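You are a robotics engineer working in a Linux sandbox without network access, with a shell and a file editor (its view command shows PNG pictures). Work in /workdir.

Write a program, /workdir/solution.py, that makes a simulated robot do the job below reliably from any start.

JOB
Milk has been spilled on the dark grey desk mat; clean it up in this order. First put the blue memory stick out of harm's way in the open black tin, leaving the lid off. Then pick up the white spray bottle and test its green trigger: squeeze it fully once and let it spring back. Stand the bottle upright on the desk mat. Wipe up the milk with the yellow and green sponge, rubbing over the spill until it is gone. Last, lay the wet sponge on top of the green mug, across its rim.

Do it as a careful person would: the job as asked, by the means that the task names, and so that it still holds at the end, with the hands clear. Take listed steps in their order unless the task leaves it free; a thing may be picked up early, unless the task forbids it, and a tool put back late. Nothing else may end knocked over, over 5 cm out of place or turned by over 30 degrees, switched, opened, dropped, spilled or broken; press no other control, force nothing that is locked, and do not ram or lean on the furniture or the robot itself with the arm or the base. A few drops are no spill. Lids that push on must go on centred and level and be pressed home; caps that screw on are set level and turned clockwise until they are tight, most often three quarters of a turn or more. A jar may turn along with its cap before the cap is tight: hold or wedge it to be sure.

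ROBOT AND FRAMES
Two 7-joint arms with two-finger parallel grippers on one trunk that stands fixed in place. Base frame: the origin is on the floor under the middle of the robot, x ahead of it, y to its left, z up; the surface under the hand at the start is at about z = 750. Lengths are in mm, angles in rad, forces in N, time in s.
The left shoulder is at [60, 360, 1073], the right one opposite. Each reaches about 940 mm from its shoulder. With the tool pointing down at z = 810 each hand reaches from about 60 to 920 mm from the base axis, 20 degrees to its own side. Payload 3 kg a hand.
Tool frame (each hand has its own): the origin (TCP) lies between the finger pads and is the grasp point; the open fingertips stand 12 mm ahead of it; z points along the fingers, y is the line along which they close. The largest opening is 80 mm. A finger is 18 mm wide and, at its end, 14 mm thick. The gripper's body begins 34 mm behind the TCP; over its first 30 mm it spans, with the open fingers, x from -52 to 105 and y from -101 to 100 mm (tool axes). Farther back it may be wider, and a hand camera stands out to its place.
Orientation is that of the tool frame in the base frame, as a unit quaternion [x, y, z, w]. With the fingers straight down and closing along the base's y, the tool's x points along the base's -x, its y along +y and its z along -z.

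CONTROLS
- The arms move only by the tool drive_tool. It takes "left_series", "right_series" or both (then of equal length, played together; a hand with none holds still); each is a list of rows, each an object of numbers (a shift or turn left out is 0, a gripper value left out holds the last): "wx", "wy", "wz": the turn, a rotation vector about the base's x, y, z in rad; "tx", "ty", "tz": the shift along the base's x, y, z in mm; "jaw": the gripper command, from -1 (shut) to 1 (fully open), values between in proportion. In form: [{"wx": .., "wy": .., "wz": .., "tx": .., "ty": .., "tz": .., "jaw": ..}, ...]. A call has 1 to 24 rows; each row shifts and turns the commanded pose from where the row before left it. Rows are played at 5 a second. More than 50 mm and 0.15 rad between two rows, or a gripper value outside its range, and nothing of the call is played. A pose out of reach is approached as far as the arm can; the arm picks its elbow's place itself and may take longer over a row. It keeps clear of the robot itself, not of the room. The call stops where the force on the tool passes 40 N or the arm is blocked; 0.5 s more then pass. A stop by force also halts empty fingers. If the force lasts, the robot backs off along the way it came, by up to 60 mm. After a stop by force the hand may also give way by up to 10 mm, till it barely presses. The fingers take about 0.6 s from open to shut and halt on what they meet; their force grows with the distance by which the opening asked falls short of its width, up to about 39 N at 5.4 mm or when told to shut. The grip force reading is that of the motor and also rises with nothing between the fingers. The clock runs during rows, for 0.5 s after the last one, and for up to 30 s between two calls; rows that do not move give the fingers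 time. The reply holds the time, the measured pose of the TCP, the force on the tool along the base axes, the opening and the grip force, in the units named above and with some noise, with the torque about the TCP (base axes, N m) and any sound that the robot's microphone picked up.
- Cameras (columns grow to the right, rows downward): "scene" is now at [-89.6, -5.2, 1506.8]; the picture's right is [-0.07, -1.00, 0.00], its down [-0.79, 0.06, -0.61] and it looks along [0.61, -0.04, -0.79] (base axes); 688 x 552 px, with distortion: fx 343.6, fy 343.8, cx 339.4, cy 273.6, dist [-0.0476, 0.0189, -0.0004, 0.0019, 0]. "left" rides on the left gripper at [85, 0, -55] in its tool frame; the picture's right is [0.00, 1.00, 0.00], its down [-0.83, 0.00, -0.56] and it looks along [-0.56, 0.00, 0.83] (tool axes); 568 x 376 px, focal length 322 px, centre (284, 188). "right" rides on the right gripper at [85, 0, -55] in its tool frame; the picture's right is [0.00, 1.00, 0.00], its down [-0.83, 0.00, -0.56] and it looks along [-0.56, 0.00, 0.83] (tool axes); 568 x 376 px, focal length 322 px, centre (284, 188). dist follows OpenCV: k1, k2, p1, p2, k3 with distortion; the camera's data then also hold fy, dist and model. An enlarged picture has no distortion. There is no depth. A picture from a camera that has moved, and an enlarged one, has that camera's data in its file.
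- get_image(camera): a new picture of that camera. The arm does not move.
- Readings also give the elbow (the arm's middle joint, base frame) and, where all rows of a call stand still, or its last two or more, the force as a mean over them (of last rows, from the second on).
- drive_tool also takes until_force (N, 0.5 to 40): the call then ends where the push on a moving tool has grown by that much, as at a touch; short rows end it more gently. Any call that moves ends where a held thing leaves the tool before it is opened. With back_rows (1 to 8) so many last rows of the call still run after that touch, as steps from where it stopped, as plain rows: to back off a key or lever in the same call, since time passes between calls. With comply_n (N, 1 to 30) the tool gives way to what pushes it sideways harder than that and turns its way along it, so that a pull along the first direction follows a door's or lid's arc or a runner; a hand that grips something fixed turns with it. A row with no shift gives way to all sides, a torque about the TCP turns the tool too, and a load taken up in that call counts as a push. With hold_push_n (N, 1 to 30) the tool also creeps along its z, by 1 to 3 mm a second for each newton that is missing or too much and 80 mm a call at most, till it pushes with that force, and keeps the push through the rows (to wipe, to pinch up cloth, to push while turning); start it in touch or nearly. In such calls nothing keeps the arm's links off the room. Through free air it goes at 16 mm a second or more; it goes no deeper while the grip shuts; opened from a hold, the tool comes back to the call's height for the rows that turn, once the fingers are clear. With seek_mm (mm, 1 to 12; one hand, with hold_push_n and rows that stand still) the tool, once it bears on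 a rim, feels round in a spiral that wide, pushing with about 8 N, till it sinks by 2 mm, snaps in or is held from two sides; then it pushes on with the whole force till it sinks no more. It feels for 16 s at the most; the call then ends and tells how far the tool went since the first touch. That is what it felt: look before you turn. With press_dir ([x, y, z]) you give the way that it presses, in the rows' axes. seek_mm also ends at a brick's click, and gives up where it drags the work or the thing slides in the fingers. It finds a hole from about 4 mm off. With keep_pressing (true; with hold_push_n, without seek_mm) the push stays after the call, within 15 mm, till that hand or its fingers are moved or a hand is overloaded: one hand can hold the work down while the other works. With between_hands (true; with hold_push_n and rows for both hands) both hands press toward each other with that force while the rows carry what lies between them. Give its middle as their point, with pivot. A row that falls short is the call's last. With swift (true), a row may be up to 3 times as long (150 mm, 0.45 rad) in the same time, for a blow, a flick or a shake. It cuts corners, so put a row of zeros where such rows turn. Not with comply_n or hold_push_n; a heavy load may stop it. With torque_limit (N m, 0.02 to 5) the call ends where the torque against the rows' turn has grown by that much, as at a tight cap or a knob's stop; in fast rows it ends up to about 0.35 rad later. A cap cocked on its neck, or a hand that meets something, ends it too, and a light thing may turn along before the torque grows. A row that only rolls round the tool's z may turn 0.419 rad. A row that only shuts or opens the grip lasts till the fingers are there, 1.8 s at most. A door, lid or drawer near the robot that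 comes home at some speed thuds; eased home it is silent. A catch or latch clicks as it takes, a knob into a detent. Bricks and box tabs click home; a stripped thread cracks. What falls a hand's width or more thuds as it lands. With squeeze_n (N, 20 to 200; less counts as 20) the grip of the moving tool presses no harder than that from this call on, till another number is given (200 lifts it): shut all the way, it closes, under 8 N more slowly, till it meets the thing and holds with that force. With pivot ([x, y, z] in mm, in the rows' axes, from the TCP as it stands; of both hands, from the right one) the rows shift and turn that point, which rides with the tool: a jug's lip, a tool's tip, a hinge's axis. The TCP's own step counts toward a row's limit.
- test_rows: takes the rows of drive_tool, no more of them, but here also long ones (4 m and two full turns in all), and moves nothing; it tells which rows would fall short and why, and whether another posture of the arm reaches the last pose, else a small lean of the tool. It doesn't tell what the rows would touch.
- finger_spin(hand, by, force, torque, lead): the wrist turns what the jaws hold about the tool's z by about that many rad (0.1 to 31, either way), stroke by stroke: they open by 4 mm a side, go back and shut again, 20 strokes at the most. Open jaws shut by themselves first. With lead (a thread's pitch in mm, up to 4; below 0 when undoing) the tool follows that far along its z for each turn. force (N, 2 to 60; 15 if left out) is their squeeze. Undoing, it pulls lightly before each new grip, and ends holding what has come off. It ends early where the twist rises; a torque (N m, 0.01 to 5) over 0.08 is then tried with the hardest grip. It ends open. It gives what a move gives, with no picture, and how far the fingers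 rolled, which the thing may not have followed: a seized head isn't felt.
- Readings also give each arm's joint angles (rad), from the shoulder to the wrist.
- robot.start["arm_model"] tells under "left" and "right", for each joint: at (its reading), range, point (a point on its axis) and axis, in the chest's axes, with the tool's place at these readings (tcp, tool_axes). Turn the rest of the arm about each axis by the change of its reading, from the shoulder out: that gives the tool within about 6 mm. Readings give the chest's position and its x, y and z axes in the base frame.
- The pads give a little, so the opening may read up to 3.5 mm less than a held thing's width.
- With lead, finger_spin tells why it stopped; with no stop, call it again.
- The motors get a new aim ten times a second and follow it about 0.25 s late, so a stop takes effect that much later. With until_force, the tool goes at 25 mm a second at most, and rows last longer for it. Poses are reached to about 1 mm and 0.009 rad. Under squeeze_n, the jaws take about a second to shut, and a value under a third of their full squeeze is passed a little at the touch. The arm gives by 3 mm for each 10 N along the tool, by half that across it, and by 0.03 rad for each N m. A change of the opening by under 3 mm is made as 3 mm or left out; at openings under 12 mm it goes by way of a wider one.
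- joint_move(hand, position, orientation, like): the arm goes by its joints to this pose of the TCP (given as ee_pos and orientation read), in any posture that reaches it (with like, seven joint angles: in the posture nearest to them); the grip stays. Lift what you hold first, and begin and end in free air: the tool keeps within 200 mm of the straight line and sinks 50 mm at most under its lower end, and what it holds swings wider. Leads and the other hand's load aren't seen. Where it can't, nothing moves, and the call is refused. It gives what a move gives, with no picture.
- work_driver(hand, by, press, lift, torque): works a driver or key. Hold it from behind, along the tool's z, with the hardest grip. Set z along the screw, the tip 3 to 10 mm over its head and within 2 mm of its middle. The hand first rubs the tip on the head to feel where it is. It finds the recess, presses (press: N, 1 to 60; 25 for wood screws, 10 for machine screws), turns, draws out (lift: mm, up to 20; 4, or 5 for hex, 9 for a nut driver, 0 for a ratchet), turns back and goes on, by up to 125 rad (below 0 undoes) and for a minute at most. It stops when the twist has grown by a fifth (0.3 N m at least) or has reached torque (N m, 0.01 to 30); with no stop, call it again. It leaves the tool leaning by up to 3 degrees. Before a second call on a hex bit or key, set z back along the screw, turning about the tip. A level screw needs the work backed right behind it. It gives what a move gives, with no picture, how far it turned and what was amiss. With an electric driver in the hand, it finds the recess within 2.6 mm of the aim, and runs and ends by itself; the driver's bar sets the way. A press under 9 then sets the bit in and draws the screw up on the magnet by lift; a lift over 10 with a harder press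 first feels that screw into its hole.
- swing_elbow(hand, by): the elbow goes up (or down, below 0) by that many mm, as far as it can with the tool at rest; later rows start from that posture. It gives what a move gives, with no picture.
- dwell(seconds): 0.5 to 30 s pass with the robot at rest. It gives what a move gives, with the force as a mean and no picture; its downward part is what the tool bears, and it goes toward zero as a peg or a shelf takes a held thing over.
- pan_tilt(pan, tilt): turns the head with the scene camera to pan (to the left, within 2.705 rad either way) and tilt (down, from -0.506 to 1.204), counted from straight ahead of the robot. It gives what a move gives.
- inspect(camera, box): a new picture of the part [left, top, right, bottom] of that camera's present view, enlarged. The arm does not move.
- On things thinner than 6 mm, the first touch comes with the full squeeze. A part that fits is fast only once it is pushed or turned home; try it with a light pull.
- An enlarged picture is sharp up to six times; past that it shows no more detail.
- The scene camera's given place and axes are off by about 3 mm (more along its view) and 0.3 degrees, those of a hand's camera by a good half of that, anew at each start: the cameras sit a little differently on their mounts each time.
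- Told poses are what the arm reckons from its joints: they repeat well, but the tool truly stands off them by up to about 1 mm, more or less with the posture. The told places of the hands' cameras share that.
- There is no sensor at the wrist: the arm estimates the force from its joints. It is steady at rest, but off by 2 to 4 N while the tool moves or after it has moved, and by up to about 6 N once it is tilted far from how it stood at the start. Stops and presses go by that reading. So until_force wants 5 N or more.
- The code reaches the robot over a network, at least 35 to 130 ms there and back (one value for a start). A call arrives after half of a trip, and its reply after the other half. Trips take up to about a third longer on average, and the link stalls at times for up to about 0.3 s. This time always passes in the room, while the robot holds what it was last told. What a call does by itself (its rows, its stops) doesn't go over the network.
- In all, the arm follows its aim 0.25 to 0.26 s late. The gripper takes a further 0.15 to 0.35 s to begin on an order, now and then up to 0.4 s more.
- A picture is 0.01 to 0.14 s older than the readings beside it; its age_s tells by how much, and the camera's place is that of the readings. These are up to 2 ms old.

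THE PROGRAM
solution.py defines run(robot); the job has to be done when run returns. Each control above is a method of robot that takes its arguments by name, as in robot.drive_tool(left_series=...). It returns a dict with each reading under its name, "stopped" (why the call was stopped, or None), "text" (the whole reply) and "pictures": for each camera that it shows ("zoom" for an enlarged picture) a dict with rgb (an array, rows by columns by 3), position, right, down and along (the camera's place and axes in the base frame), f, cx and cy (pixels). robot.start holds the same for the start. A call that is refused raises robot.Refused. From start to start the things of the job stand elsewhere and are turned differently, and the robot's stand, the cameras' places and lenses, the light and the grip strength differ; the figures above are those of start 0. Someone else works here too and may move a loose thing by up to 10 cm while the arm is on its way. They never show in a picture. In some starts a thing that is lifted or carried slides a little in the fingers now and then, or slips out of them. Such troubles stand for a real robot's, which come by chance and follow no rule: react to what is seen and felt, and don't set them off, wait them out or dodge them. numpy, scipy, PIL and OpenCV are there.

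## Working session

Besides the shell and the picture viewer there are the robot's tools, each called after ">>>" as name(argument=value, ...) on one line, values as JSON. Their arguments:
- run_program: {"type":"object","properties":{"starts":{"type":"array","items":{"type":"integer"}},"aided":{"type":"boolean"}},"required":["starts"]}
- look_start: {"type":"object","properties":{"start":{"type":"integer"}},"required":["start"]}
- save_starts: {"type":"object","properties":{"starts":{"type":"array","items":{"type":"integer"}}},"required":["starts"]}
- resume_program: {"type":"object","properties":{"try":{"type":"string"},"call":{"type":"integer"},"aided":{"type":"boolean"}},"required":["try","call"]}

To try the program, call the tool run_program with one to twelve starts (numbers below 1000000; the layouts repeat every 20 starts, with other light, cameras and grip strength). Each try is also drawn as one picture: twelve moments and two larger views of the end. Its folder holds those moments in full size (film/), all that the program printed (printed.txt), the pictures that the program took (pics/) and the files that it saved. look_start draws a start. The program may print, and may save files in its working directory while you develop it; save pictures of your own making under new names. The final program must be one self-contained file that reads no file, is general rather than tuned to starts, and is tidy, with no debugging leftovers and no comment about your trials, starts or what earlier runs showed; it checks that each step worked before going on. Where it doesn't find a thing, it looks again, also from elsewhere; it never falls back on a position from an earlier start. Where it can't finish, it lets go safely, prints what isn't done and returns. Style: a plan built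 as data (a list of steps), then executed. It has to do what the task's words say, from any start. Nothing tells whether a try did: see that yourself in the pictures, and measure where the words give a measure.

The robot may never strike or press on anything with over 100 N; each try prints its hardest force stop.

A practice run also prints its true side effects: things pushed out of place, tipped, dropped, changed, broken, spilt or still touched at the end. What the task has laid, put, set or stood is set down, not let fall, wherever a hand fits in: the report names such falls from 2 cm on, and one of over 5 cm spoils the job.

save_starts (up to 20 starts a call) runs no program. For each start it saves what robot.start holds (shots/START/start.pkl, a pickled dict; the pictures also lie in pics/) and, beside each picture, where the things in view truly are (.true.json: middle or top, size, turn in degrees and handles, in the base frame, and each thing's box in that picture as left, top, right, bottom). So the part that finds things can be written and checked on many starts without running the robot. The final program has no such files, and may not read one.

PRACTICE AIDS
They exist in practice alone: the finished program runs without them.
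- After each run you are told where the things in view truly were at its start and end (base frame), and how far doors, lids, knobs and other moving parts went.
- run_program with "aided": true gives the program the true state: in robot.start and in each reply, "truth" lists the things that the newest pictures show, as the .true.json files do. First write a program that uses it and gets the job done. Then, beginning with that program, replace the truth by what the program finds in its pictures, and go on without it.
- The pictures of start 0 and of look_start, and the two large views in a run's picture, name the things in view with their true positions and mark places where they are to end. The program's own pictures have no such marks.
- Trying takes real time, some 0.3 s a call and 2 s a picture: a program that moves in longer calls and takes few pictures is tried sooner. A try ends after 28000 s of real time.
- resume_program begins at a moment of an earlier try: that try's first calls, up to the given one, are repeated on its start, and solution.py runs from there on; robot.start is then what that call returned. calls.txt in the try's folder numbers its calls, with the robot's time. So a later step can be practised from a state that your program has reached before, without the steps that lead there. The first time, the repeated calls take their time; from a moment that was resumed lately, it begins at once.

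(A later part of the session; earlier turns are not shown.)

View /workdir/runs/002_start1/pics/000_scene.png

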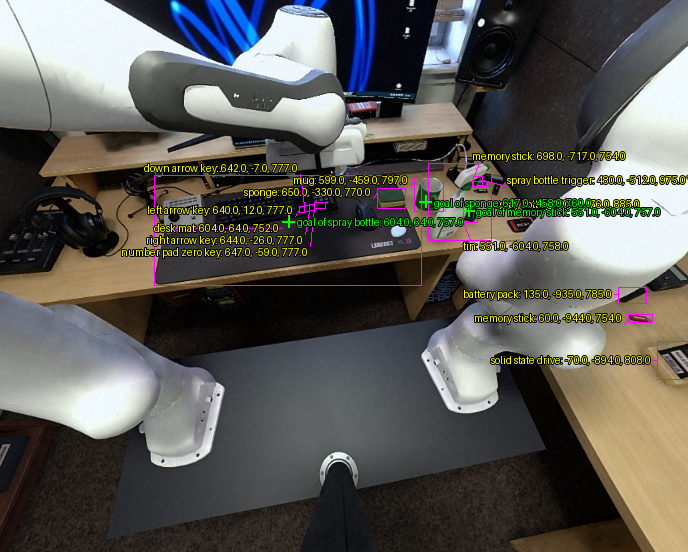

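```bash
cd /workdir; cat > tab.py <<'E'
import json,pickle,glob
for s in range(20):
    t=json.load(open(f'shots/{s}/pics/000_scene.true.json'))['things']
    d=pickle.load(open(f'shots/{s}/start.pkl','rb'))
    print('---',s,'L',d['left_ee_pos'],'R',d['right_ee_pos'],d['head pan, tilt'],d['pictures']['scene']['position'],d['pictures']['scene']['f'],d['pictures']['scene']['rgb'].shape,d['pictures']['right']['f'])
    for x in t:
        if 'key' in x['name']: continue
        print('   ',x['name'],x['centre'],x.get('size'),x.get('yaw'),x.get('tilt'),x.get('handles',''),x.get('corners',''))
E
python3 tab.py
```

```text
--- 0 L [603.6, -39.9, 1098.8] R [192.3, -758.3, 1047.5] [-0.07, 0.916] [ -89.6   -5.2 1506.8] 343.6 (552, 688, 3) 321.5
    memory stick [648.0, -717.0, 754.0] [18.0, 8.0, 56.0] 165.0 90  
    tin [450.0, -616.0, 758.0] [94.0, 59.0, 17.0] -18.0 0  
    spray bottle [493.0, -474.0, 885.0] [111.0, 58.0, 270.0] 167.0 0  
    spray bottle trigger [529.0, -482.0, 975.0] None None None [[536.0, -483.0, 970.0]] 
    desk mat [554.0, 64.0, 752.0] [880.0, 380.0, 4.0] -90.0 0  
    sponge [600.0, -330.0, 770.0] None None None  [[630.0, -375.0, 757.0], [630.0, -285.0, 757.0], [570.0, -285.0, 757.0], [570.0, -375.0, 771.0]]
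    mug [648.0, -465.0, 797.0] [116.0, 78.0, 95.0] 97.0 0 [[641.0, -412.0, 805.0]] 
    tablet [835.0, 95.0, 1000.0] [257.0, 91.0, 183.0] -90.0 0  
    curved monitor [881.0, 104.0, 1142.0] [1053.0, 204.0, 469.0] -90.0 0  
    battery pack [240.0, -920.0, 785.0] [38.0, 21.0, 70.0] 173.0 0  
--- 1 L [407.9, -42.9, 1093.5] R [192.7, -758.3, 1065.2] [-0.159, 1.021] [ -96.5  -10.9 1499.3] 273.1 (552, 688, 3) 321.5
    memory stick [698.0, -717.0, 754.0] [18.0, 8.0, 56.0] 165.0 90  
    tin [551.0, -604.0, 758.0] [94.0, 59.0, 17.0] -30.0 0  
    spray bottle [470.0, -476.0, 885.0] [111.0, 58.0, 270.0] 106.0 0  
    spray bottle trigger [480.0, -512.0, 975.0] None None None [[482.0, -518.0, 970.0]] 
    desk mat [604.0, 64.0, 752.0] [880.0, 380.0, 4.0] -90.0 0  
    sponge [650.0, -330.0, 770.0] None None None  [[680.0, -375.0, 757.0], [680.0, -285.0, 757.0], [620.0, -285.0, 757.0], [620.0, -375.0, 771.0]]
    mug [599.0, -459.0, 797.0] [116.0, 78.0, 95.0] -177.0 0 [[546.0, -461.0, 805.0]] 
    battery pack [135.0, -935.0, 785.0] [38.0, 21.0, 70.0] 166.0 0  
    battery pack [290.0, -920.0, 785.0] [38.0, 21.0, 70.0] 173.0 0  
    battery pack [235.0, -975.0, 785.0] [38.0, 21.0, 70.0] -156.0 0  
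    memory stick [60.0, -944.0, 754.0] [18.0, 8.0, 56.0] -20.0 90  
    solid state drive [-70.0, -894.0, 808.0] [70.0, 7.0, 100.0] 180.0 0  
--- 2 L [483.7, -39.5, 1035.0] R [422.6, -543.3, 1043.2] [-0.063, 1.019] [ -95.6   -4.3 1499.5] 374.4 (552, 688, 3) 321.5
    memory stick [648.0, -667.0, 754.0] [18.0, 8.0, 56.0] 165.0 90  
    tin [489.0, -516.0, 758.0] [94.0, 59.0, 17.0] 32.0 0  
    spray bottle [384.0, -406.0, 885.0] [111.0, 58.0, 270.0] 97.0 0  
    spray bottle trigger [389.0, -443.0, 975.0] None None None [[389.0, -450.0, 970.0]] 
    desk mat [554.0, 114.0, 752.0] [880.0, 380.0, 4.0] -90.0 0  
    sponge [600.0, -280.0, 770.0] None None None  [[630.0, -325.0, 757.0], [630.0, -235.0, 757.0], [570.0, -235.0, 757.0], [570.0, -325.0, 771.0]]
    mug [645.0, -415.0, 797.0] [116.0, 78.0, 95.0] -82.0 0 [[652.0, -468.0, 805.0]] 
    left mouse button [561.0, -157.0, 781.0] None None None [[568.0, -153.0, 782.0]] 
--- 3 L [407.3, -54.7, 1093.6] R [370.5, -541.1, 1099.9] [-0.098, 0.922] [ -90.1   -7.2 1506.4] 367.2 (552, 688, 3) 321.5
    memory stick [748.0, -667.0, 754.0] [18.0, 8.0, 56.0] 165.0 90  
    tin [591.0, -737.0, 758.0] [94.0, 59.0, 17.0] 120.0 0  
    spray bottle [543.0, -479.0, 885.0] [111.0, 58.0, 270.0] -30.0 0  
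    spray bottle trigger [511.0, -460.0, 975.0] None None None [[505.0, -457.0, 970.0]] 
    desk mat [654.0, 114.0, 752.0] [880.0, 380.0, 4.0] -90.0 0  
    sponge [700.0, -280.0, 770.0] None None None  [[730.0, -325.0, 757.0], [730.0, -235.0, 757.0], [670.0, -235.0, 757.0], [670.0, -325.0, 771.0]]
    mug [729.0, -391.0, 797.0] [116.0, 78.0, 95.0] -172.0 0 [[676.0, -398.0, 805.0]] 
    computer mouse [626.0, -167.0, 774.0] [81.0, 124.0, 40.0] -88.0 0  
    left mouse button [661.0, -157.0, 781.0] None None None [[668.0, -153.0, 782.0]] 
    mouse wheel [662.0, -171.0, 782.0] None None None  
    tin lid [510.0, -730.0, 751.0] [96.0, 61.0, 3.0] -90.0 0  
    right mouse button [662.0, -185.0, 779.0] None None None [[669.0, -188.0, 780.0]] 
--- 4 L [405.9, -60.1, 1085.4] R [382.7, -535.5, 1050.2] [-0.098, 0.967] [ -92.7   -6.9 1503.1] 316.7 (552, 688, 3) 321.5
    memory stick [698.0, -667.0, 754.0] [18.0, 8.0, 56.0] 165.0 90  
    tin [493.0, -601.0, 758.0] [94.0, 59.0, 17.0] -2.0 0  
    spray bottle [471.0, -468.0, 885.0] [111.0, 58.0, 270.0] -96.0 0  
    spray bottle trigger [475.0, -431.0, 975.0] None None None [[476.0, -424.0, 970.0]] 
    desk mat [604.0, 114.0, 752.0] [880.0, 380.0, 4.0] -90.0 0  
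    sponge [650.0, -280.0, 770.0] None None None  [[680.0, -325.0, 757.0], [680.0, -235.0, 757.0], [620.0, -235.0, 757.0], [620.0, -325.0, 771.0]]
    mug [682.0, -466.0, 797.0] [116.0, 78.0, 95.0] -170.0 0 [[630.0, -475.0, 805.0]] 
    tin lid [460.0, -730.0, 751.0] [96.0, 61.0, 3.0] -90.0 0  
    computer mouse [576.0, -167.0, 774.0] [81.0, 124.0, 40.0] -88.0 0  
    left mouse button [611.0, -157.0, 781.0] None None None [[618.0, -153.0, 782.0]] 
    mouse wheel [612.0, -171.0, 782.0] None None None  
    right mouse button [612.0, -185.0, 779.0] None None None [[619.0, -188.0, 780.0]] 
--- 5 L [408.1, -43.9, 1060.8] R [192.0, -759.1, 1049.4] [0.014, 0.92] [-8.9600e+01  1.1000e+00  1.5065e+03] 289.6 (552, 688, 3) 321.5
    memory stick [698.0, -667.0, 754.0] [18.0, 8.0, 56.0] 165.0 90  
    tin [519.0, -532.0, 758.0] [94.0, 59.0, 17.0] 71.0 0  
    spray bottle [537.0, -400.0, 885.0] [111.0, 58.0, 270.0] 0.0 0  
    spray bottle trigger [501.0, -400.0, 975.0] None None None [[494.0, -400.0, 970.0]] 
    desk mat [604.0, 114.0, 752.0] [880.0, 380.0, 4.0] -90.0 0  
    sponge [650.0, -280.0, 770.0] None None None  [[680.0, -325.0, 757.0], [680.0, -235.0, 757.0], [620.0, -235.0, 757.0], [620.0, -325.0, 771.0]]
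    mug [705.0, -424.0, 797.0] [116.0, 78.0, 95.0] -162.0 0 [[654.0, -440.0, 805.0]] 
    battery pack [135.0, -885.0, 785.0] [38.0, 21.0, 70.0] 166.0 0  
    battery pack [290.0, -870.0, 785.0] [38.0, 21.0, 70.0] 173.0 0  
    battery pack [235.0, -925.0, 785.0] [38.0, 21.0, 70.0] -156.0 0  
    computer mouse [576.0, -167.0, 774.0] [81.0, 124.0, 40.0] -88.0 0  
    left mouse button [611.0, -157.0, 781.0] None None None [[618.0, -153.0, 782.0]] 
    mouse wheel [612.0, -171.0, 782.0] None None None  
--- 6 L [483.9, -33.4, 1093.1] R [361.4, -423.1, 1042.0] [-0.012, 0.761] [-8.160e+01 -1.000e+00  1.519e+03] 330.7 (552, 688, 3) 321.5
    memory stick [598.0, -667.0, 754.0] [18.0, 8.0, 56.0] 165.0 90  
    tin [416.0, -572.0, 758.0] [94.0, 59.0, 17.0] -61.0 0  
    spray bottle [376.0, -438.0, 885.0] [111.0, 58.0, 270.0] 5.0 0  
    spray bottle trigger [340.0, -442.0, 975.0] None None None [[333.0, -442.0, 970.0]] 
    desk mat [504.0, 114.0, 752.0] [880.0, 380.0, 4.0] -90.0 0  
    sponge [550.0, -280.0, 770.0] None None None  [[580.0, -325.0, 757.0], [580.0, -235.0, 757.0], [520.0, -235.0, 757.0], [520.0, -325.0, 771.0]]
    mug [594.0, -407.0, 797.0] [116.0, 78.0, 95.0] 164.0 0 [[542.0, -393.0, 805.0]] 
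--- 7 L [332.7, -43.8, 1124.5] R [462.4, -523.5, 1065.2] [-0.124, 0.918] [ -90.1   -9.2 1506.6] 319.6 (552, 688, 3) 321.5
    memory stick [598.0, -717.0, 754.0] [18.0, 8.0, 56.0] 165.0 90  
    tin [428.0, -633.0, 758.0] [94.0, 59.0, 17.0] 57.0 0  
    spray bottle [458.0, -468.0, 885.0] [111.0, 58.0, 270.0] 49.0 0  
    spray bottle trigger [434.0, -495.0, 975.0] None None None [[430.0, -501.0, 970.0]] 
    desk mat [504.0, 64.0, 752.0] [880.0, 380.0, 4.0] -90.0 0  
    sponge [550.0, -330.0, 770.0] None None None  [[580.0, -375.0, 757.0], [580.0, -285.0, 757.0], [520.0, -285.0, 757.0], [520.0, -375.0, 771.0]]
    mug [617.0, -522.0, 797.0] [116.0, 78.0, 95.0] -87.0 0 [[620.0, -575.0, 805.0]] 
    tablet plug [607.0, -637.0, 781.0] [16.0, 8.0, 35.0] -167.0 0  
    drive plug [654.0, -626.0, 781.0] [16.0, 8.0, 35.0] -167.0 0  
    usb hub [617.0, -635.0, 762.0] [114.0, 44.0, 24.0] -167.0 0  
    memory stick [551.0, -703.0, 754.0] [18.0, 8.0, 56.0] 172.0 90  
    drive cord [762.0, -577.0, 846.0] None None None  [[889.0, -524.0, 844.0], [890.0, -515.0, 848.0], [654.0, -627.0, 818.0], [654.0, -627.0, 818.0]]
    tablet cord [727.0, -359.0, 832.0] None None None  [[767.0, -35.0, 996.0], [767.0, -35.0, 996.0], [607.0, -637.0, 807.0], [690.0, -640.0, 870.0]]
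    network dongle [540.0, -761.0, 758.0] [62.0, 22.0, 16.0] -38.0 0  
--- 8 L [404.7, -67.1, 1090.0] R [413.8, -493.6, 1059.8] [-0.017, 0.956] [-9.1700e+01 -1.2000e+00  1.5039e+03] 349.0 (552, 688, 3) 321.5
    memory stick [648.0, -667.0, 754.0] [18.0, 8.0, 56.0] 165.0 90  
    tin [496.0, -575.0, 758.0] [94.0, 59.0, 17.0] -146.0 0  
    spray bottle [474.0, -431.0, 885.0] [111.0, 58.0, 270.0] -20.0 0  
    spray bottle trigger [439.0, -419.0, 975.0] None None None [[433.0, -416.0, 970.0]] 
    desk mat [554.0, 114.0, 752.0] [880.0, 380.0, 4.0] -90.0 0  
    sponge [600.0, -280.0, 770.0] None None None  [[630.0, -325.0, 757.0], [630.0, -235.0, 757.0], [570.0, -235.0, 757.0], [570.0, -325.0, 771.0]]
    mug [666.0, -423.0, 797.0] [116.0, 78.0, 95.0] 90.0 0 [[666.0, -369.0, 805.0]] 
    left mouse button [561.0, -157.0, 781.0] None None None [[568.0, -153.0, 782.0]] 
    computer mouse [526.0, -167.0, 774.0] [81.0, 124.0, 40.0] -88.0 0  
    mouse wheel [562.0, -171.0, 782.0] None None None  
    right mouse button [562.0, -185.0, 779.0] None None None [[569.0, -188.0, 780.0]] 
    tablet plug [657.0, -587.0, 781.0] [16.0, 8.0, 35.0] -167.0 0  
--- 9 L [572.7, -7.6, 1060.8] R [192.6, -758.1, 1060.7] [-0.129, 0.824] [ -85.2  -10.2 1514. ] 298.0 (552, 688, 3) 321.5
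    memory stick [648.0, -717.0, 754.0] [18.0, 8.0, 56.0] 165.0 90  
    tin [510.0, -786.0, 758.0] [94.0, 59.0, 17.0] 87.0 0  
    spray bottle [455.0, -566.0, 885.0] [111.0, 58.0, 270.0] 171.0 0  
    spray bottle trigger [492.0, -572.0, 975.0] None None None [[498.0, -573.0, 970.0]] 
    desk mat [554.0, 64.0, 752.0] [880.0, 380.0, 4.0] -90.0 0  
    sponge [600.0, -330.0, 770.0] None None None  [[630.0, -375.0, 757.0], [630.0, -285.0, 757.0], [570.0, -285.0, 757.0], [570.0, -375.0, 771.0]]
    mug [627.0, -522.0, 797.0] [116.0, 78.0, 95.0] 5.0 0 [[680.0, -517.0, 805.0]] 
    tablet [834.0, 95.0, 1000.0] [257.0, 91.0, 183.0] -90.0 0  
--- 10 L [483.2, -45.8, 1037.8] R [373.6, -511.7, 1022.7] [-0.024, 0.822] [ -84.4   -2.  1514.1] 325.8 (552, 688, 3) 321.5
    memory stick [648.0, -667.0, 754.0] [18.0, 8.0, 56.0] 165.0 90  
    tin [461.0, -532.0, 758.0] [94.0, 59.0, 17.0] 139.0 0  
    spray bottle [464.0, -405.0, 885.0] [111.0, 58.0, 270.0] -36.0 0  
    spray bottle trigger [434.0, -383.0, 975.0] None None None [[429.0, -379.0, 970.0]] 
    desk mat [554.0, 114.0, 752.0] [880.0, 380.0, 4.0] -90.0 0  
    sponge [600.0, -280.0, 770.0] None None None  [[630.0, -325.0, 757.0], [630.0, -235.0, 757.0], [570.0, -235.0, 757.0], [570.0, -325.0, 771.0]]
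    mug [609.0, -463.0, 797.0] [116.0, 78.0, 95.0] 79.0 0 [[620.0, -411.0, 805.0]] 
    left mouse button [561.0, -157.0, 781.0] None None None [[568.0, -153.0, 782.0]] 
    mouse wheel [562.0, -171.0, 782.0] None None None  
--- 11 L [475.9, -93.1, 1030.4] R [284.7, -434.8, 1127.2] [-0.033, 0.813] [ -84.    -2.7 1514.8] 343.2 (552, 688, 3) 321.5
    memory stick [648.0, -667.0, 754.0] [18.0, 8.0, 56.0] 165.0 90  
    tin [499.0, -561.0, 758.0] [94.0, 59.0, 17.0] -25.0 0  
    spray bottle [427.0, -412.0, 885.0] [111.0, 58.0, 270.0] 26.0 0  
    spray bottle trigger [394.0, -428.0, 975.0] None None None [[388.0, -431.0, 970.0]] 
    desk mat [554.0, 114.0, 752.0] [880.0, 380.0, 4.0] -90.0 0  
    sponge [600.0, -280.0, 770.0] None None None  [[630.0, -325.0, 757.0], [630.0, -235.0, 757.0], [570.0, -235.0, 757.0], [570.0, -325.0, 771.0]]
    mug [629.0, -398.0, 797.0] [116.0, 78.0, 95.0] 18.0 0 [[680.0, -381.0, 805.0]] 
    left mouse button [561.0, -157.0, 781.0] None None None [[568.0, -153.0, 782.0]] 
    mouse wheel [562.0, -171.0, 782.0] None None None  
    computer mouse [526.0, -167.0, 774.0] [81.0, 124.0, 40.0] -88.0 0  
    right mouse button [562.0, -185.0, 779.0] None None None [[569.0, -188.0, 780.0]] 
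--- 12 L [408.4, -47.5, 1077.6] R [386.1, -411.0, 1095.4] [-0.058, 0.925] [ -89.9   -4.2 1506.2] 331.0 (552, 688, 3) 321.5
    memory stick [648.0, -667.0, 754.0] [18.0, 8.0, 56.0] 165.0 90  
    tin [517.0, -624.0, 758.0] [94.0, 59.0, 17.0] 23.0 0  
    spray bottle [482.0, -442.0, 885.0] [111.0, 58.0, 270.0] 131.0 0  
    spray bottle trigger [506.0, -469.0, 975.0] None None None [[510.0, -475.0, 970.0]] 
    desk mat [554.0, 114.0, 752.0] [880.0, 380.0, 4.0] -90.0 0  
    sponge [600.0, -280.0, 770.0] None None None  [[630.0, -325.0, 757.0], [630.0, -235.0, 757.0], [570.0, -235.0, 757.0], [570.0, -325.0, 771.0]]
    mug [665.0, -413.0, 797.0] [116.0, 78.0, 95.0] 10.0 0 [[717.0, -403.0, 805.0]] 
    left mouse button [561.0, -157.0, 781.0] None None None [[568.0, -153.0, 782.0]] 
    computer mouse [526.0, -167.0, 774.0] [81.0, 124.0, 40.0] -88.0 0  
    mouse wheel [562.0, -171.0, 782.0] None None None  
    right mouse button [562.0, -185.0, 779.0] None None None [[569.0, -188.0, 780.0]] 
--- 13 L [525.4, -106.4, 1021.1] R [419.8, -512.7, 1112.0] [-0.014, 0.932] [-9.0200e+01 -1.1000e+00  1.5057e+03] 281.7 (552, 688, 3) 321.5
    memory stick [648.0, -667.0, 754.0] [18.0, 8.0, 56.0] 165.0 90  
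    tin [414.0, -581.0, 758.0] [94.0, 59.0, 17.0] 99.0 0  
    spray bottle [510.0, -488.0, 885.0] [111.0, 58.0, 270.0] -109.0 0  
    spray bottle trigger [522.0, -453.0, 975.0] None None None [[524.0, -446.0, 970.0]] 
    desk mat [554.0, 114.0, 752.0] [880.0, 380.0, 4.0] -90.0 0  
    sponge [600.0, -280.0, 770.0] None None None  [[630.0, -325.0, 757.0], [630.0, -235.0, 757.0], [570.0, -235.0, 757.0], [570.0, -325.0, 771.0]]
    mug [647.0, -470.0, 797.0] [116.0, 78.0, 95.0] 175.0 0 [[594.0, -466.0, 805.0]] 
    left mouse button [561.0, -157.0, 781.0] None None None [[568.0, -153.0, 782.0]] 
    mouse wheel [562.0, -171.0, 782.0] None None None  
    right mouse button [562.0, -185.0, 779.0] None None None [[569.0, -188.0, 780.0]] 
    computer mouse [526.0, -167.0, 774.0] [81.0, 124.0, 40.0] -88.0 0  
--- 14 L [408.9, -34.8, 1060.5] R [368.6, -563.6, 1035.2] [-0.005, 0.908] [-8.8900e+01 -4.0000e-01  1.5076e+03] 332.2 (552, 688, 3) 321.5
    memory stick [648.0, -667.0, 754.0] [18.0, 8.0, 56.0] 165.0 90  
    tin [486.0, -589.0, 758.0] [94.0, 59.0, 17.0] -22.0 0  
    spray bottle [518.0, -414.0, 885.0] [111.0, 58.0, 270.0] 103.0 0  
    spray bottle trigger [526.0, -450.0, 975.0] None None None [[528.0, -457.0, 970.0]] 
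    desk mat [554.0, 114.0, 752.0] [880.0, 380.0, 4.0] -90.0 0  
    sponge [600.0, -280.0, 770.0] None None None  [[630.0, -325.0, 757.0], [630.0, -235.0, 757.0], [570.0, -235.0, 757.0], [570.0, -325.0, 771.0]]
    mug [644.0, -424.0, 797.0] [116.0, 78.0, 95.0] 4.0 0 [[697.0, -421.0, 805.0]] 
    tin lid [410.0, -730.0, 751.0] [96.0, 61.0, 3.0] -90.0 0  
    left mouse button [561.0, -157.0, 781.0] None None None [[568.0, -153.0, 782.0]] 
    computer mouse [526.0, -167.0, 774.0] [81.0, 124.0, 40.0] -88.0 0  
    mouse wheel [562.0, -171.0, 782.0] None None None  
--- 15 L [409.0, -34.3, 1088.6] R [419.3, -436.3, 1095.0] [-0.035, 0.803] [ -83.6   -2.8 1515.6] 322.1 (552, 688, 3) 321.5
    memory stick [648.0, -667.0, 754.0] [18.0, 8.0, 56.0] 165.0 90  
    tin [518.0, -590.0, 758.0] [94.0, 59.0, 17.0] -154.0 0  
    spray bottle [423.0, -422.0, 885.0] [111.0, 58.0, 270.0] 26.0 0  
    spray bottle trigger [390.0, -438.0, 975.0] None None None [[384.0, -441.0, 970.0]] 
    desk mat [554.0, 114.0, 752.0] [880.0, 380.0, 4.0] -90.0 0  
    sponge [600.0, -280.0, 770.0] None None None  [[630.0, -325.0, 757.0], [630.0, -235.0, 757.0], [570.0, -235.0, 757.0], [570.0, -325.0, 771.0]]
    mug [632.0, -422.0, 797.0] [116.0, 78.0, 95.0] -87.0 0 [[634.0, -475.0, 805.0]] 
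    left mouse button [561.0, -157.0, 781.0] None None None [[568.0, -153.0, 782.0]] 
    computer mouse [526.0, -167.0, 774.0] [81.0, 124.0, 40.0] -88.0 0  
    mouse wheel [562.0, -171.0, 782.0] None None None  
--- 16 L [407.0, -54.2, 1070.0] R [437.0, -452.5, 1059.3] [-0.052, 0.935] [ -90.6   -3.8 1505.3] 298.8 (552, 688, 3) 321.5
    memory stick [648.0, -667.0, 754.0] [18.0, 8.0, 56.0] 165.0 90  
    tin [434.0, -626.0, 758.0] [94.0, 59.0, 17.0] 43.0 0  
    spray bottle [437.0, -471.0, 885.0] [111.0, 58.0, 270.0] -53.0 0  
    spray bottle trigger [415.0, -442.0, 975.0] None None None [[411.0, -436.0, 970.0]] 
    desk mat [554.0, 114.0, 752.0] [880.0, 380.0, 4.0] -90.0 0  
    sponge [600.0, -280.0, 770.0] None None None  [[630.0, -325.0, 757.0], [630.0, -235.0, 757.0], [570.0, -235.0, 757.0], [570.0, -325.0, 771.0]]
    mug [650.0, -445.0, 797.0] [116.0, 78.0, 95.0] -176.0 0 [[597.0, -449.0, 805.0]] 
    left mouse button [561.0, -157.0, 781.0] None None None [[568.0, -153.0, 782.0]] 
    computer mouse [526.0, -167.0, 774.0] [81.0, 124.0, 40.0] -88.0 0  
    mouse wheel [562.0, -171.0, 782.0] None None None  
    right mouse button [562.0, -185.0, 779.0] None None None [[569.0, -188.0, 780.0]] 
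--- 17 L [334.2, -33.2, 1122.2] R [413.9, -512.6, 1106.5] [-0.093, 1.011] [ -95.2   -6.4 1500.1] 327.1 (552, 688, 3) 321.5
    memory stick [698.0, -717.0, 754.0] [18.0, 8.0, 56.0] 165.0 90  
    tin [566.0, -594.0, 758.0] [94.0, 59.0, 17.0] 29.0 0  
    spray bottle [496.0, -457.0, 885.0] [111.0, 58.0, 270.0] 118.0 0  
    spray bottle trigger [513.0, -490.0, 975.0] None None None [[516.0, -496.0, 970.0]] 
    desk mat [604.0, 64.0, 752.0] [880.0, 380.0, 4.0] -90.0 0  
    sponge [650.0, -330.0, 770.0] None None None  [[680.0, -375.0, 757.0], [680.0, -285.0, 757.0], [620.0, -285.0, 757.0], [620.0, -375.0, 771.0]]
    mug [686.0, -448.0, 797.0] [116.0, 78.0, 95.0] -164.0 0 [[634.0, -463.0, 805.0]] 
    tin lid [460.0, -780.0, 751.0] [96.0, 61.0, 3.0] -90.0 0  
--- 18 L [407.8, -48.1, 1092.5] R [376.9, -556.4, 1066.9] [-0.124, 0.89] [ -88.6   -9.3 1508.8] 298.4 (552, 688, 3) 321.5
    memory stick [698.0, -717.0, 754.0] [18.0, 8.0, 56.0] 165.0 90  
    tin [483.0, -666.0, 758.0] [94.0, 59.0, 17.0] -31.0 0  
    spray bottle [518.0, -490.0, 885.0] [111.0, 58.0, 270.0] -162.0 0  
    spray bottle trigger [553.0, -479.0, 975.0] None None None [[560.0, -477.0, 970.0]] 
    desk mat [604.0, 64.0, 752.0] [880.0, 380.0, 4.0] -90.0 0  
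    sponge [650.0, -330.0, 770.0] None None None  [[680.0, -375.0, 757.0], [680.0, -285.0, 757.0], [620.0, -285.0, 757.0], [620.0, -375.0, 771.0]]
    mug [678.0, -509.0, 797.0] [116.0, 78.0, 95.0] 1.0 0 [[731.0, -508.0, 805.0]] 
    tin lid [460.0, -780.0, 751.0] [96.0, 61.0, 3.0] -90.0 0  
    computer mouse [576.0, -217.0, 774.0] [81.0, 124.0, 40.0] -88.0 0  
    left mouse button [611.0, -207.0, 781.0] None None None [[618.0, -203.0, 782.0]] 
--- 19 L [484.5, -24.6, 1086.1] R [327.9, -435.3, 1111.8] [-0.061, 1.051] [ -97.7   -4.  1497.3] 279.4 (552, 688, 3) 321.5
    memory stick [598.0, -667.0, 754.0] [18.0, 8.0, 56.0] 165.0 90  
    tin [370.0, -539.0, 758.0] [94.0, 59.0, 17.0] -172.0 0  
    spray bottle [456.0, -431.0, 885.0] [111.0, 58.0, 270.0] 46.0 0  
    spray bottle trigger [431.0, -457.0, 975.0] None None None [[426.0, -462.0, 970.0]] 
    desk mat [504.0, 114.0, 752.0] [880.0, 380.0, 4.0] -90.0 0  
    sponge [550.0, -280.0, 770.0] None None None  [[580.0, -325.0, 757.0], [580.0, -235.0, 757.0], [520.0, -235.0, 757.0], [520.0, -325.0, 771.0]]
    mug [604.0, -482.0, 797.0] [116.0, 78.0, 95.0] -6.0 0 [[657.0, -488.0, 805.0]] 
```

```bash
cd /workdir; mkdir -p viz; cat > mont.py <<'E'
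import pickle,numpy as np,cv2
for k in range(5):
    ims=[pickle.load(open(f'shots/{s}/start.pkl','rb'))['pictures']['scene']['rgb'] for s in range(4*k,4*k+4)]
    ims=[cv2.resize(i,(688,552)) for i in ims]
    m=np.vstack([np.hstack(ims[:2]),np.hstack(ims[2:])])
    cv2.imwrite(f'viz/scene{k}.png',m[...,::-1])
E
python3 mont.py
```

```text
(no output)
```

View /workdir/viz/scene0.png

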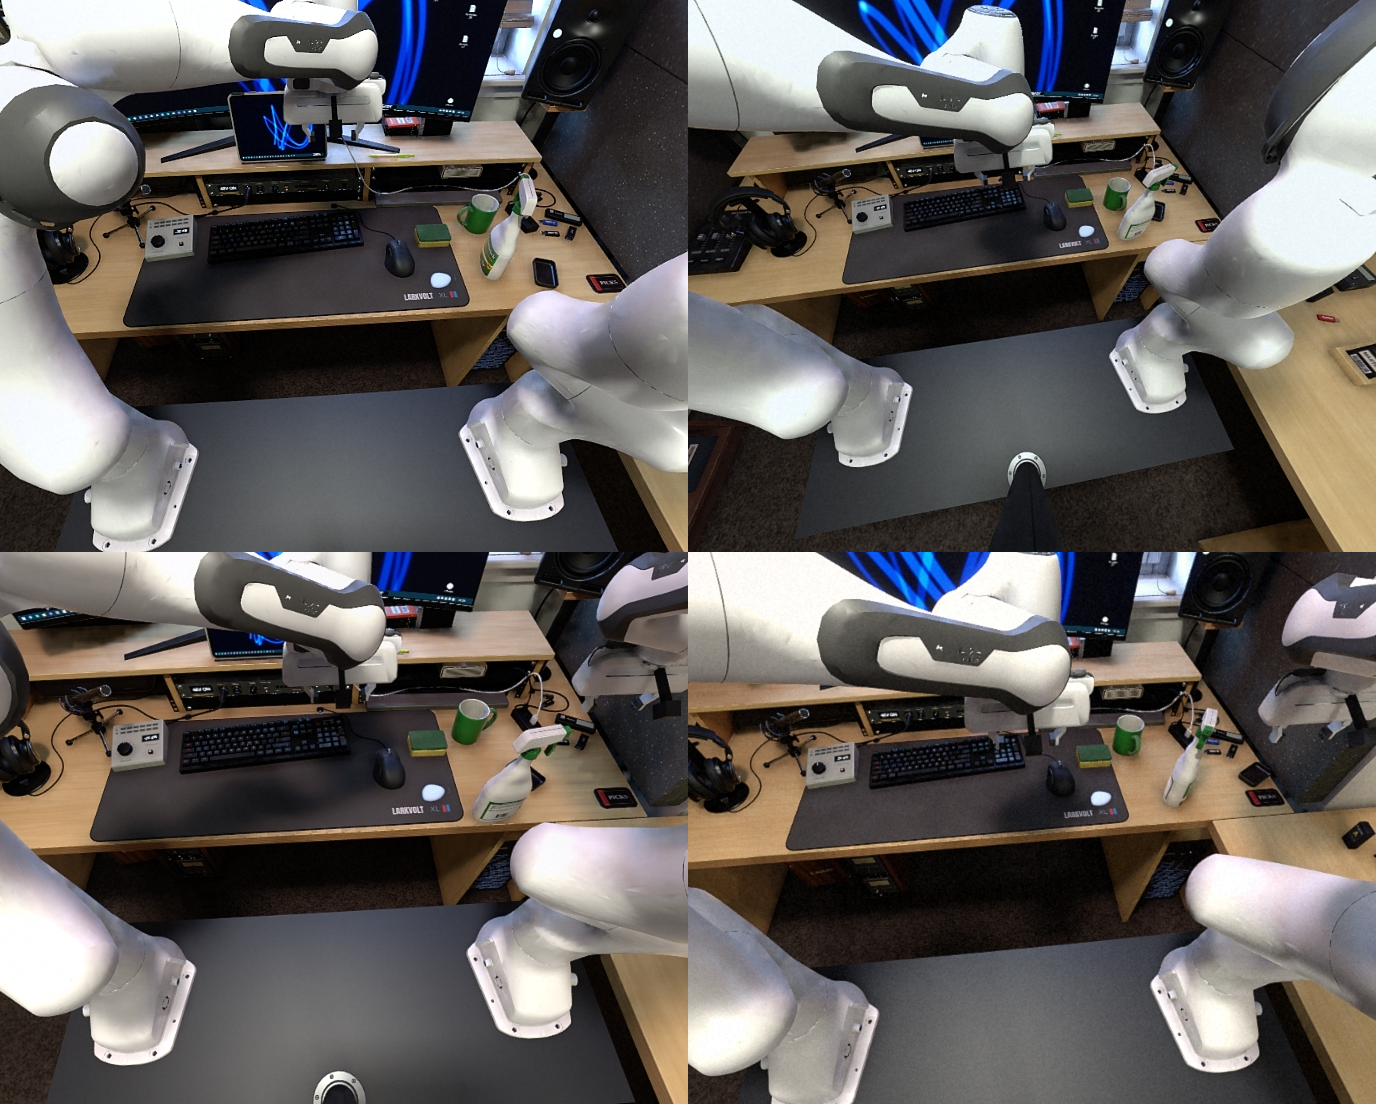

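View /workdir/viz/scene1.png

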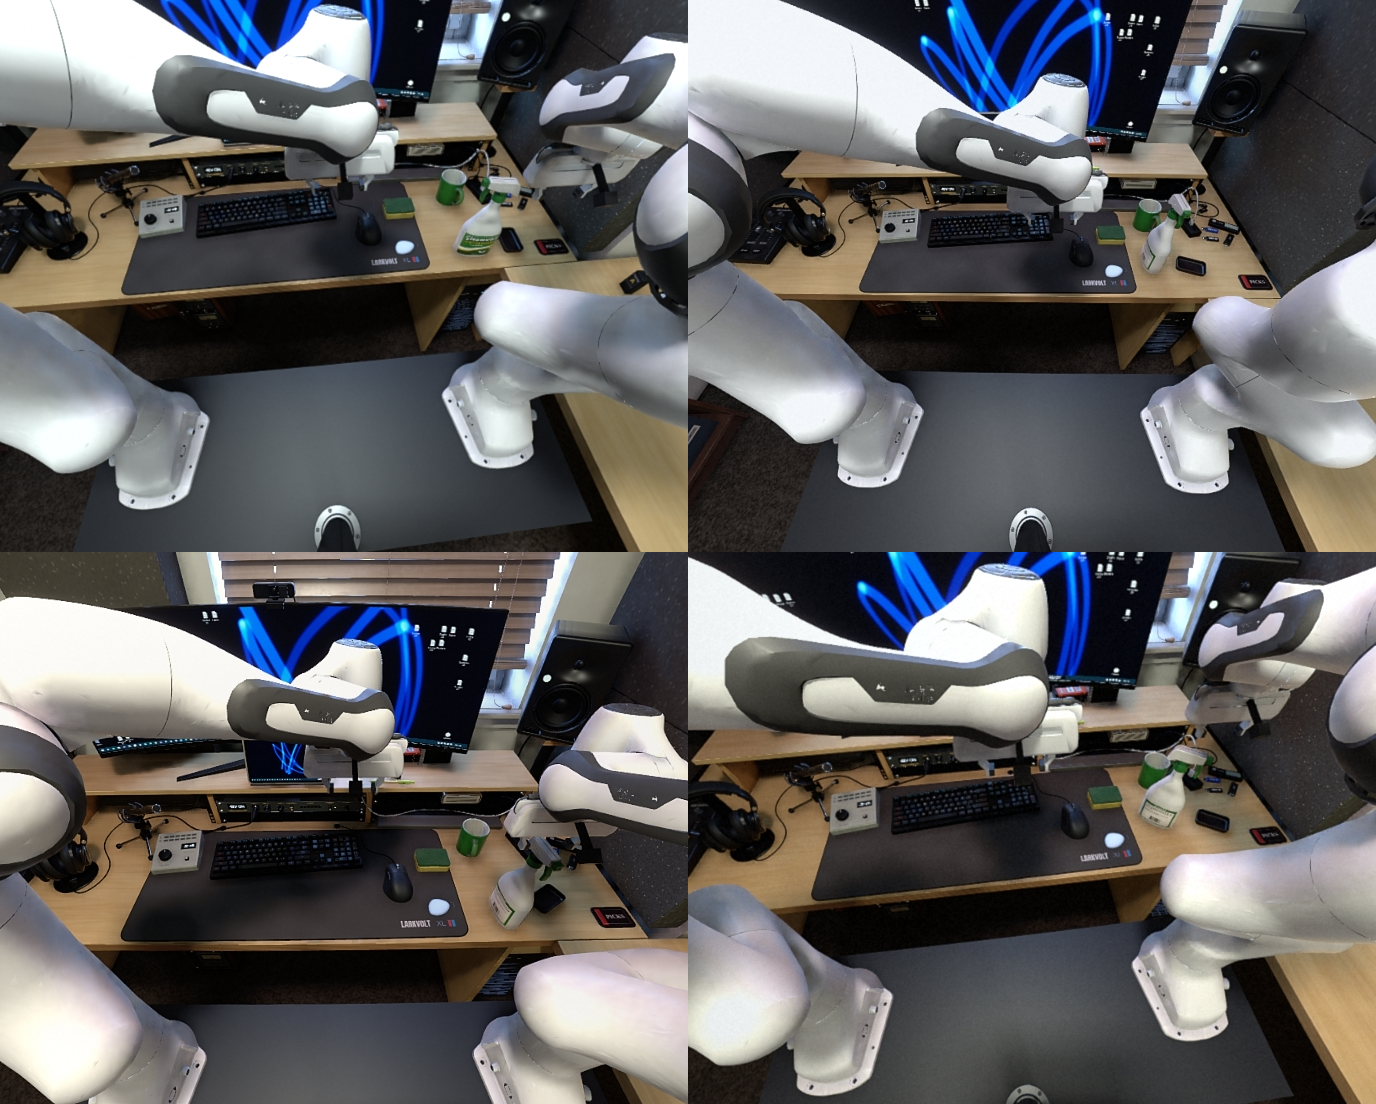

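View /workdir/viz/scene2.png

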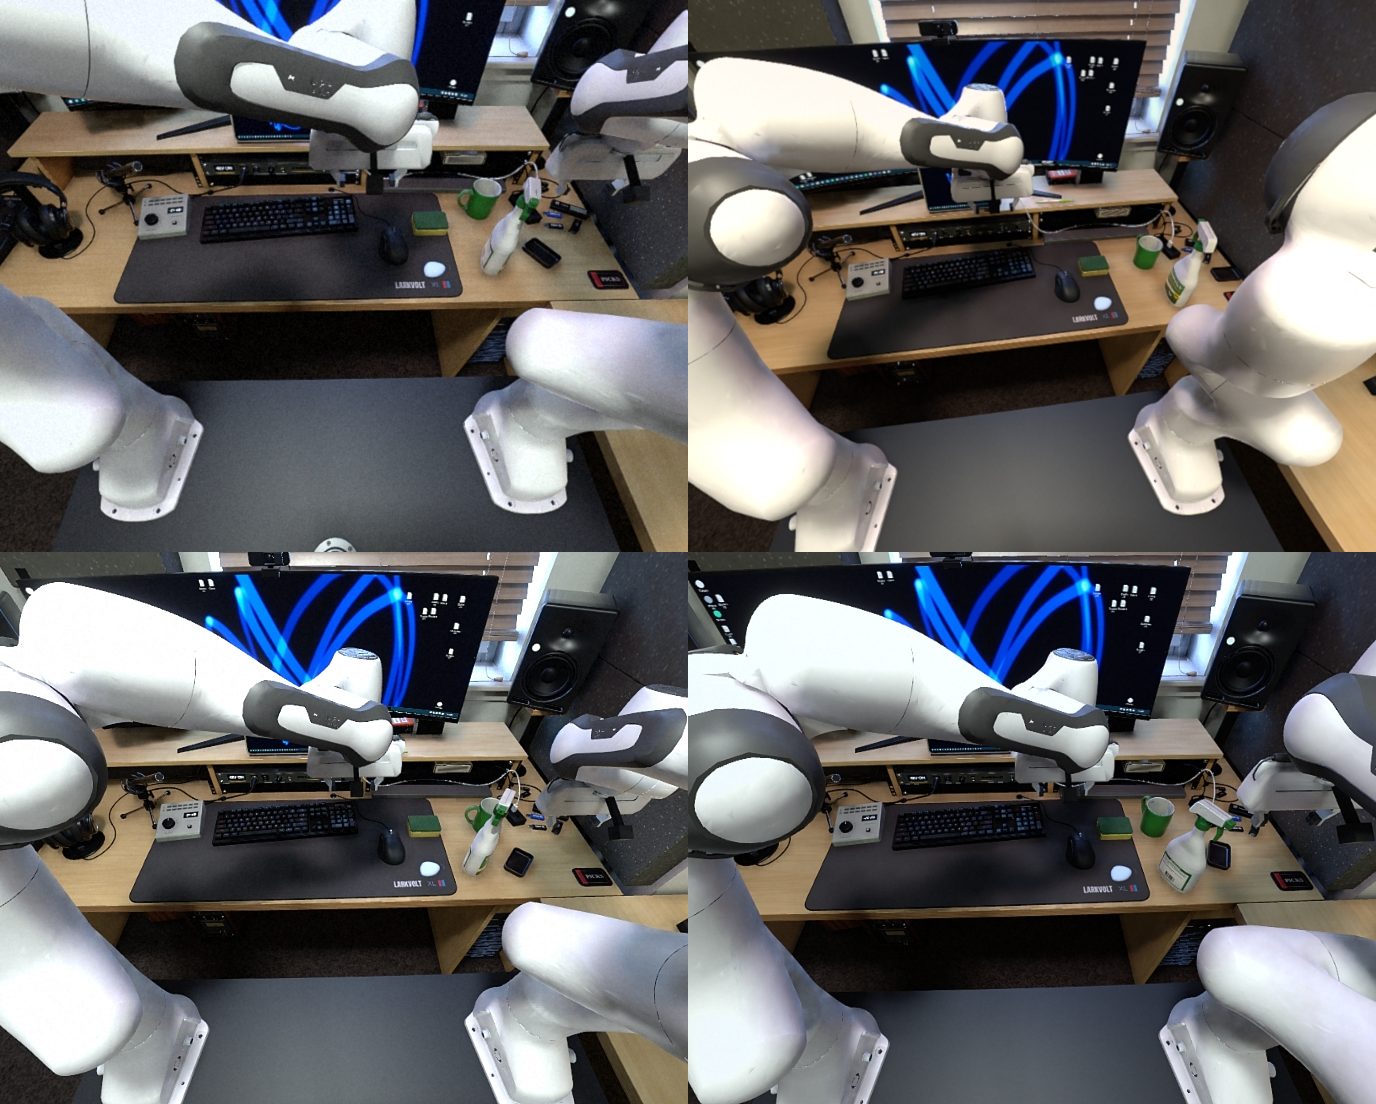

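```bash
cd /workdir; cat > solution.py <<'E'
import numpy as np, pickle
def proj(p,X):
    d=np.array(X,float)-p['position']
    z=d@p['along']
    return p['cx']+p['f']*(d@p['right'])/z, p['cy']+p['f']*(d@p['down'])/z
def run(robot):
    s=robot.start
    T={}
    for t in s['truth']:
        T.setdefault(t['name'],t)
    print(type(s['truth']), list(T))
    r=robot.pan_tilt(pan=-0.7,tilt=0.75)
    print(r['text'], list(r), list(r.get('pictures',{})))
    r=robot.get_image(camera='scene')
    print(r['text'])
    p=r['pictures']['scene']
    for n,w in (('spray bottle',85),('spray bottle trigger',35),('memory stick',57),('mug',57),('sponge',75),('tin',57)):
        u,v=proj(p,T[n]['centre'])
        r=robot.inspect(camera='scene',box=[int(u-w),int(v-w*.8),int(u+w),int(v+w*.8)])
        print(n,{k:(x if k!='rgb' else x.shape) for k,x in r['pictures']['zoom'].items()})
    print(r['text'])
    print(robot.test_rows(right_series=[{'tx':300,'tz':100}]))
E
```

```text
(no output)
```

>>> run_program(starts=[0], aided=true)

```text
start 0: the program ran to its end; ended at 2 s after 9 calls; force stops 0; side effects: desk sponge was laid on the spill, not wiped over it; picture: runs/003_start0/film.png
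truly, at the start (base frame, mm): memory stick middle [648.0, -717.0, 754.0], turned 165.0 degrees; tin middle [450.0, -616.0, 758.0], turned -18.0 degrees; spray bottle middle [493.0, -474.0, 885.0], turned 167.0 degrees; spray bottle trigger middle [529.0, -482.0, 975.0], turned to -0.0 degrees (shut 0.0, open 20.0); desk mat middle [554.0, 64.0, 752.0], turned -90.0 degrees; sponge middle [600.0, -330.0, 770.0]; mug middle [648.0, -465.0, 797.0], turned 97.0 degrees; tablet middle [835.0, 95.0, 1000.0], turned -90.0 degrees; curved monitor middle [881.0, 104.0, 1142.0], turned -90.0 degrees; battery pack middle [240.0, -920.0, 785.0], turned 173.0 degrees; number pad one key middle [615.0, -48.0, 777.0], slid to -0.0 (shut 0.0, open 4.0); right arrow key middle [594.0, -26.0, 777.0], slid to -0.0 (shut 0.0, open 4.0); number pad zero key middle [597.0, -59.0, 777.0], slid to -0.0 (shut 0.0, open 4.0); number pad two key middle [617.0, -67.0, 777.0], slid to -0.0 (shut 0.0, open 4.0); number pad four key middle [634.0, -46.0, 777.0], slid to -0.0 (shut 0.0, open 4.0); down arrow key middle [592.0, -7.0, 777.0], slid to -0.0 (shut 0.0, open 4.0)
truly, at the end (base frame, mm): memory stick middle [648.0, -717.0, 754.0], turned 165.0 degrees; tin middle [450.0, -616.0, 758.0], turned -18.0 degrees; spray bottle middle [493.0, -474.0, 885.0], turned 167.0 degrees; spray bottle trigger middle [529.0, -482.0, 975.0], turned to -0.0 degrees (shut 0.0, open 20.0); desk mat middle [554.0, 64.0, 752.0], turned -90.0 degrees; sponge middle [600.0, -330.0, 770.0]; mug middle [648.0, -465.0, 797.0], turned 97.0 degrees; tablet middle [835.0, 95.0, 1000.0], turned -90.0 degrees; curved monitor middle [881.0, 104.0, 1142.0], turned -90.0 degrees; battery pack middle [240.0,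 -920.0, 785.0], turned 173.0 degrees; number pad one key middle [615.0, -48.0, 777.0], slid to -0.0 (shut 0.0, open 4.0); right arrow key middle [594.0, -26.0, 777.0], slid to -0.0 (shut 0.0, open 4.0); number pad zero key middle [597.0, -59.0, 777.0], slid to -0.0 (shut 0.0, open 4.0); number pad two key middle [617.0, -67.0, 777.0], slid to -0.0 (shut 0.0, open 4.0); number pad four key middle [634.0, -46.0, 777.0], slid to -0.0 (shut 0.0, open 4.0); down arrow key middle [592.0, -7.0, 777.0], slid to -0.0 (shut 0.0, open 4.0)
truly, parts that move: spray bottle trigger turns from 0 (shut) to 20 (open) degrees: -0 at the start, -0 to -0 on the way, -0 at the end; number pad one key slides from 0 (shut) to 4 (open) mm: -0 at the start, -0 to -0 on the way, -0 at the end; right arrow key slides from 0 (shut) to 4 (open) mm: -0 at the start, -0 to -0 on the way, -0 at the end; number pad zero key slides from 0 (shut) to 4 (open) mm: -0 at the start, -0 to -0 on the way, -0 at the end; number pad two key slides from 0 (shut) to 4 (open) mm: -0 at the start, -0 to -0 on the way, -0 at the end; number pad four key slides from 0 (shut) to 4 (open) mm: -0 at the start, -0 to -0 on the way, -0 at the end; down arrow key slides from 0 (shut) to 4 (open) mm: -0 at the start, -0 to -0 on the way, -0 at the end
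16.0, 758.0], 'size': [94.0, 59.0, 17.0], 'yaw': -18.0, 'tilt': 0, 'foot_top_z': [750.0, 767.0]}, {'name': 'spray bottle', 'centre': [493.0, -474.0, 885.0], 'size': [111.0, 58.0, 270.0], 'yaw': 167.0, 'tilt': 0, 'foot_top_z': [750.0, 1020.0]}, {'name': 'spray bottle trigger', 'centre': [529.0, -482.0, 975.0], 'handles': [[536.0, -483.0, 970.0]], 'moves': 'turns', 'axis': [0.22, 0.98, 0.0], 'pivot': [525.0, -481.0, 998.0], 'now': -0.0, 'shut_open': [0.0, 20.0]}, {'name': 'desk mat', 'centre': [554.0, 64.0, 752.0], 'size': [880.0, 380.0, 4.0], 'yaw': -90.0, 'tilt': 0, 'foot_top_z': [750.0, 754.0]}, {'name': 'sponge', 'centre': [600.0, -330.0, 770.0], 'corners': [[630.0, -375.0, 757.0], [630.0, -285.0, 757.0], [570.0, -285.0, 757.0], [570.0, -375.0, 771.0]], 'top_z': 786.0}, {'name': 'mug', 'centre': [648.0, -465.0, 797.0], 'size': [116.0, 78.0, 95.0], 'yaw': 97.0, 'tilt': 0, 'foot_top_z': [750.0, 845.0], 'handles': [[641.0, -412.0, 805.0]]}, {'name': 'tablet', 'centre': [835.0, 95.0, 1000.0], 'size': [257.0, 91.0, 183.0], 'yaw': -90.0, 'tilt': 0, 'foot_top_z': [908.0, 1091.0]}, {'name': 'curved monitor', 'centre': [881.0, 104.0, 1142.0], 'size': [1053.0, 204.0, 469.0], 'yaw': -90.0, 'tilt': 0, 'foot_top_z': [908.0, 1377.0]}, {'name': 'battery pack', 'centre': [240.0, -920.0, 785.0], 'size': [38.0, 21.0, 70.0], 'yaw': 173.0, 'tilt': 0, 'foot_top_z': [750.0, 820.0]}, {'name': 'number pad one key', 'centre': [615.0, -48.0, 777.0], 'handles': [[615.0, -48.0, 782.0]], 'moves': 'slides', 'axis': [0.0, 0.0, -1.0], 'now': -0.0, 'shut_open': [0.0, 4.0]}, {'name': 'right arrow key', 'centre': [594.0, -26.0, 777.0], 'handles': [[594.0, -26.0, 782.0]], 'moves': 'slides', 'axis': [0.0, 0.0, -1.0], 'now': -0.0, 'shut_open': [0.0, 4.0]}, {'name': 'number pad zero key', 'centre': [597.0,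 -59.0, 777.0], 'handles': [[597.0, -59.0, 782.0]], 'moves': 'slides', 'axis': [0.0, 0.0, -1.0], 'now': -0.0, 'shut_open': [0.0, 4.0]}, {'name': 'number pad two key', 'centre': [617.0, -67.0, 777.0], 'handles': [[617.0, -67.0, 782.0]], 'moves': 'slides', 'axis': [0.0, 0.0, -1.0], 'now': -0.0, 'shut_open': [0.0, 4.0]}, {'name': 'number pad four key', 'centre': [634.0, -46.0, 777.0], 'handles': [[634.0, -46.0, 782.0]], 'moves': 'slides', 'axis': [0.0, 0.0, -1.0], 'now': -0.0, 'shut_open': [0.0, 4.0]}, {'name': 'down arrow key', 'centre': [592.0, -7.0, 777.0], 'handles': [[592.0, -7.0, 782.0]], 'moves': 'slides', 'axis': [0.0, 0.0, -1.0], 'now': -0.0, 'shut_open': [0.0, 4.0]}], 'pictures': {}}
```

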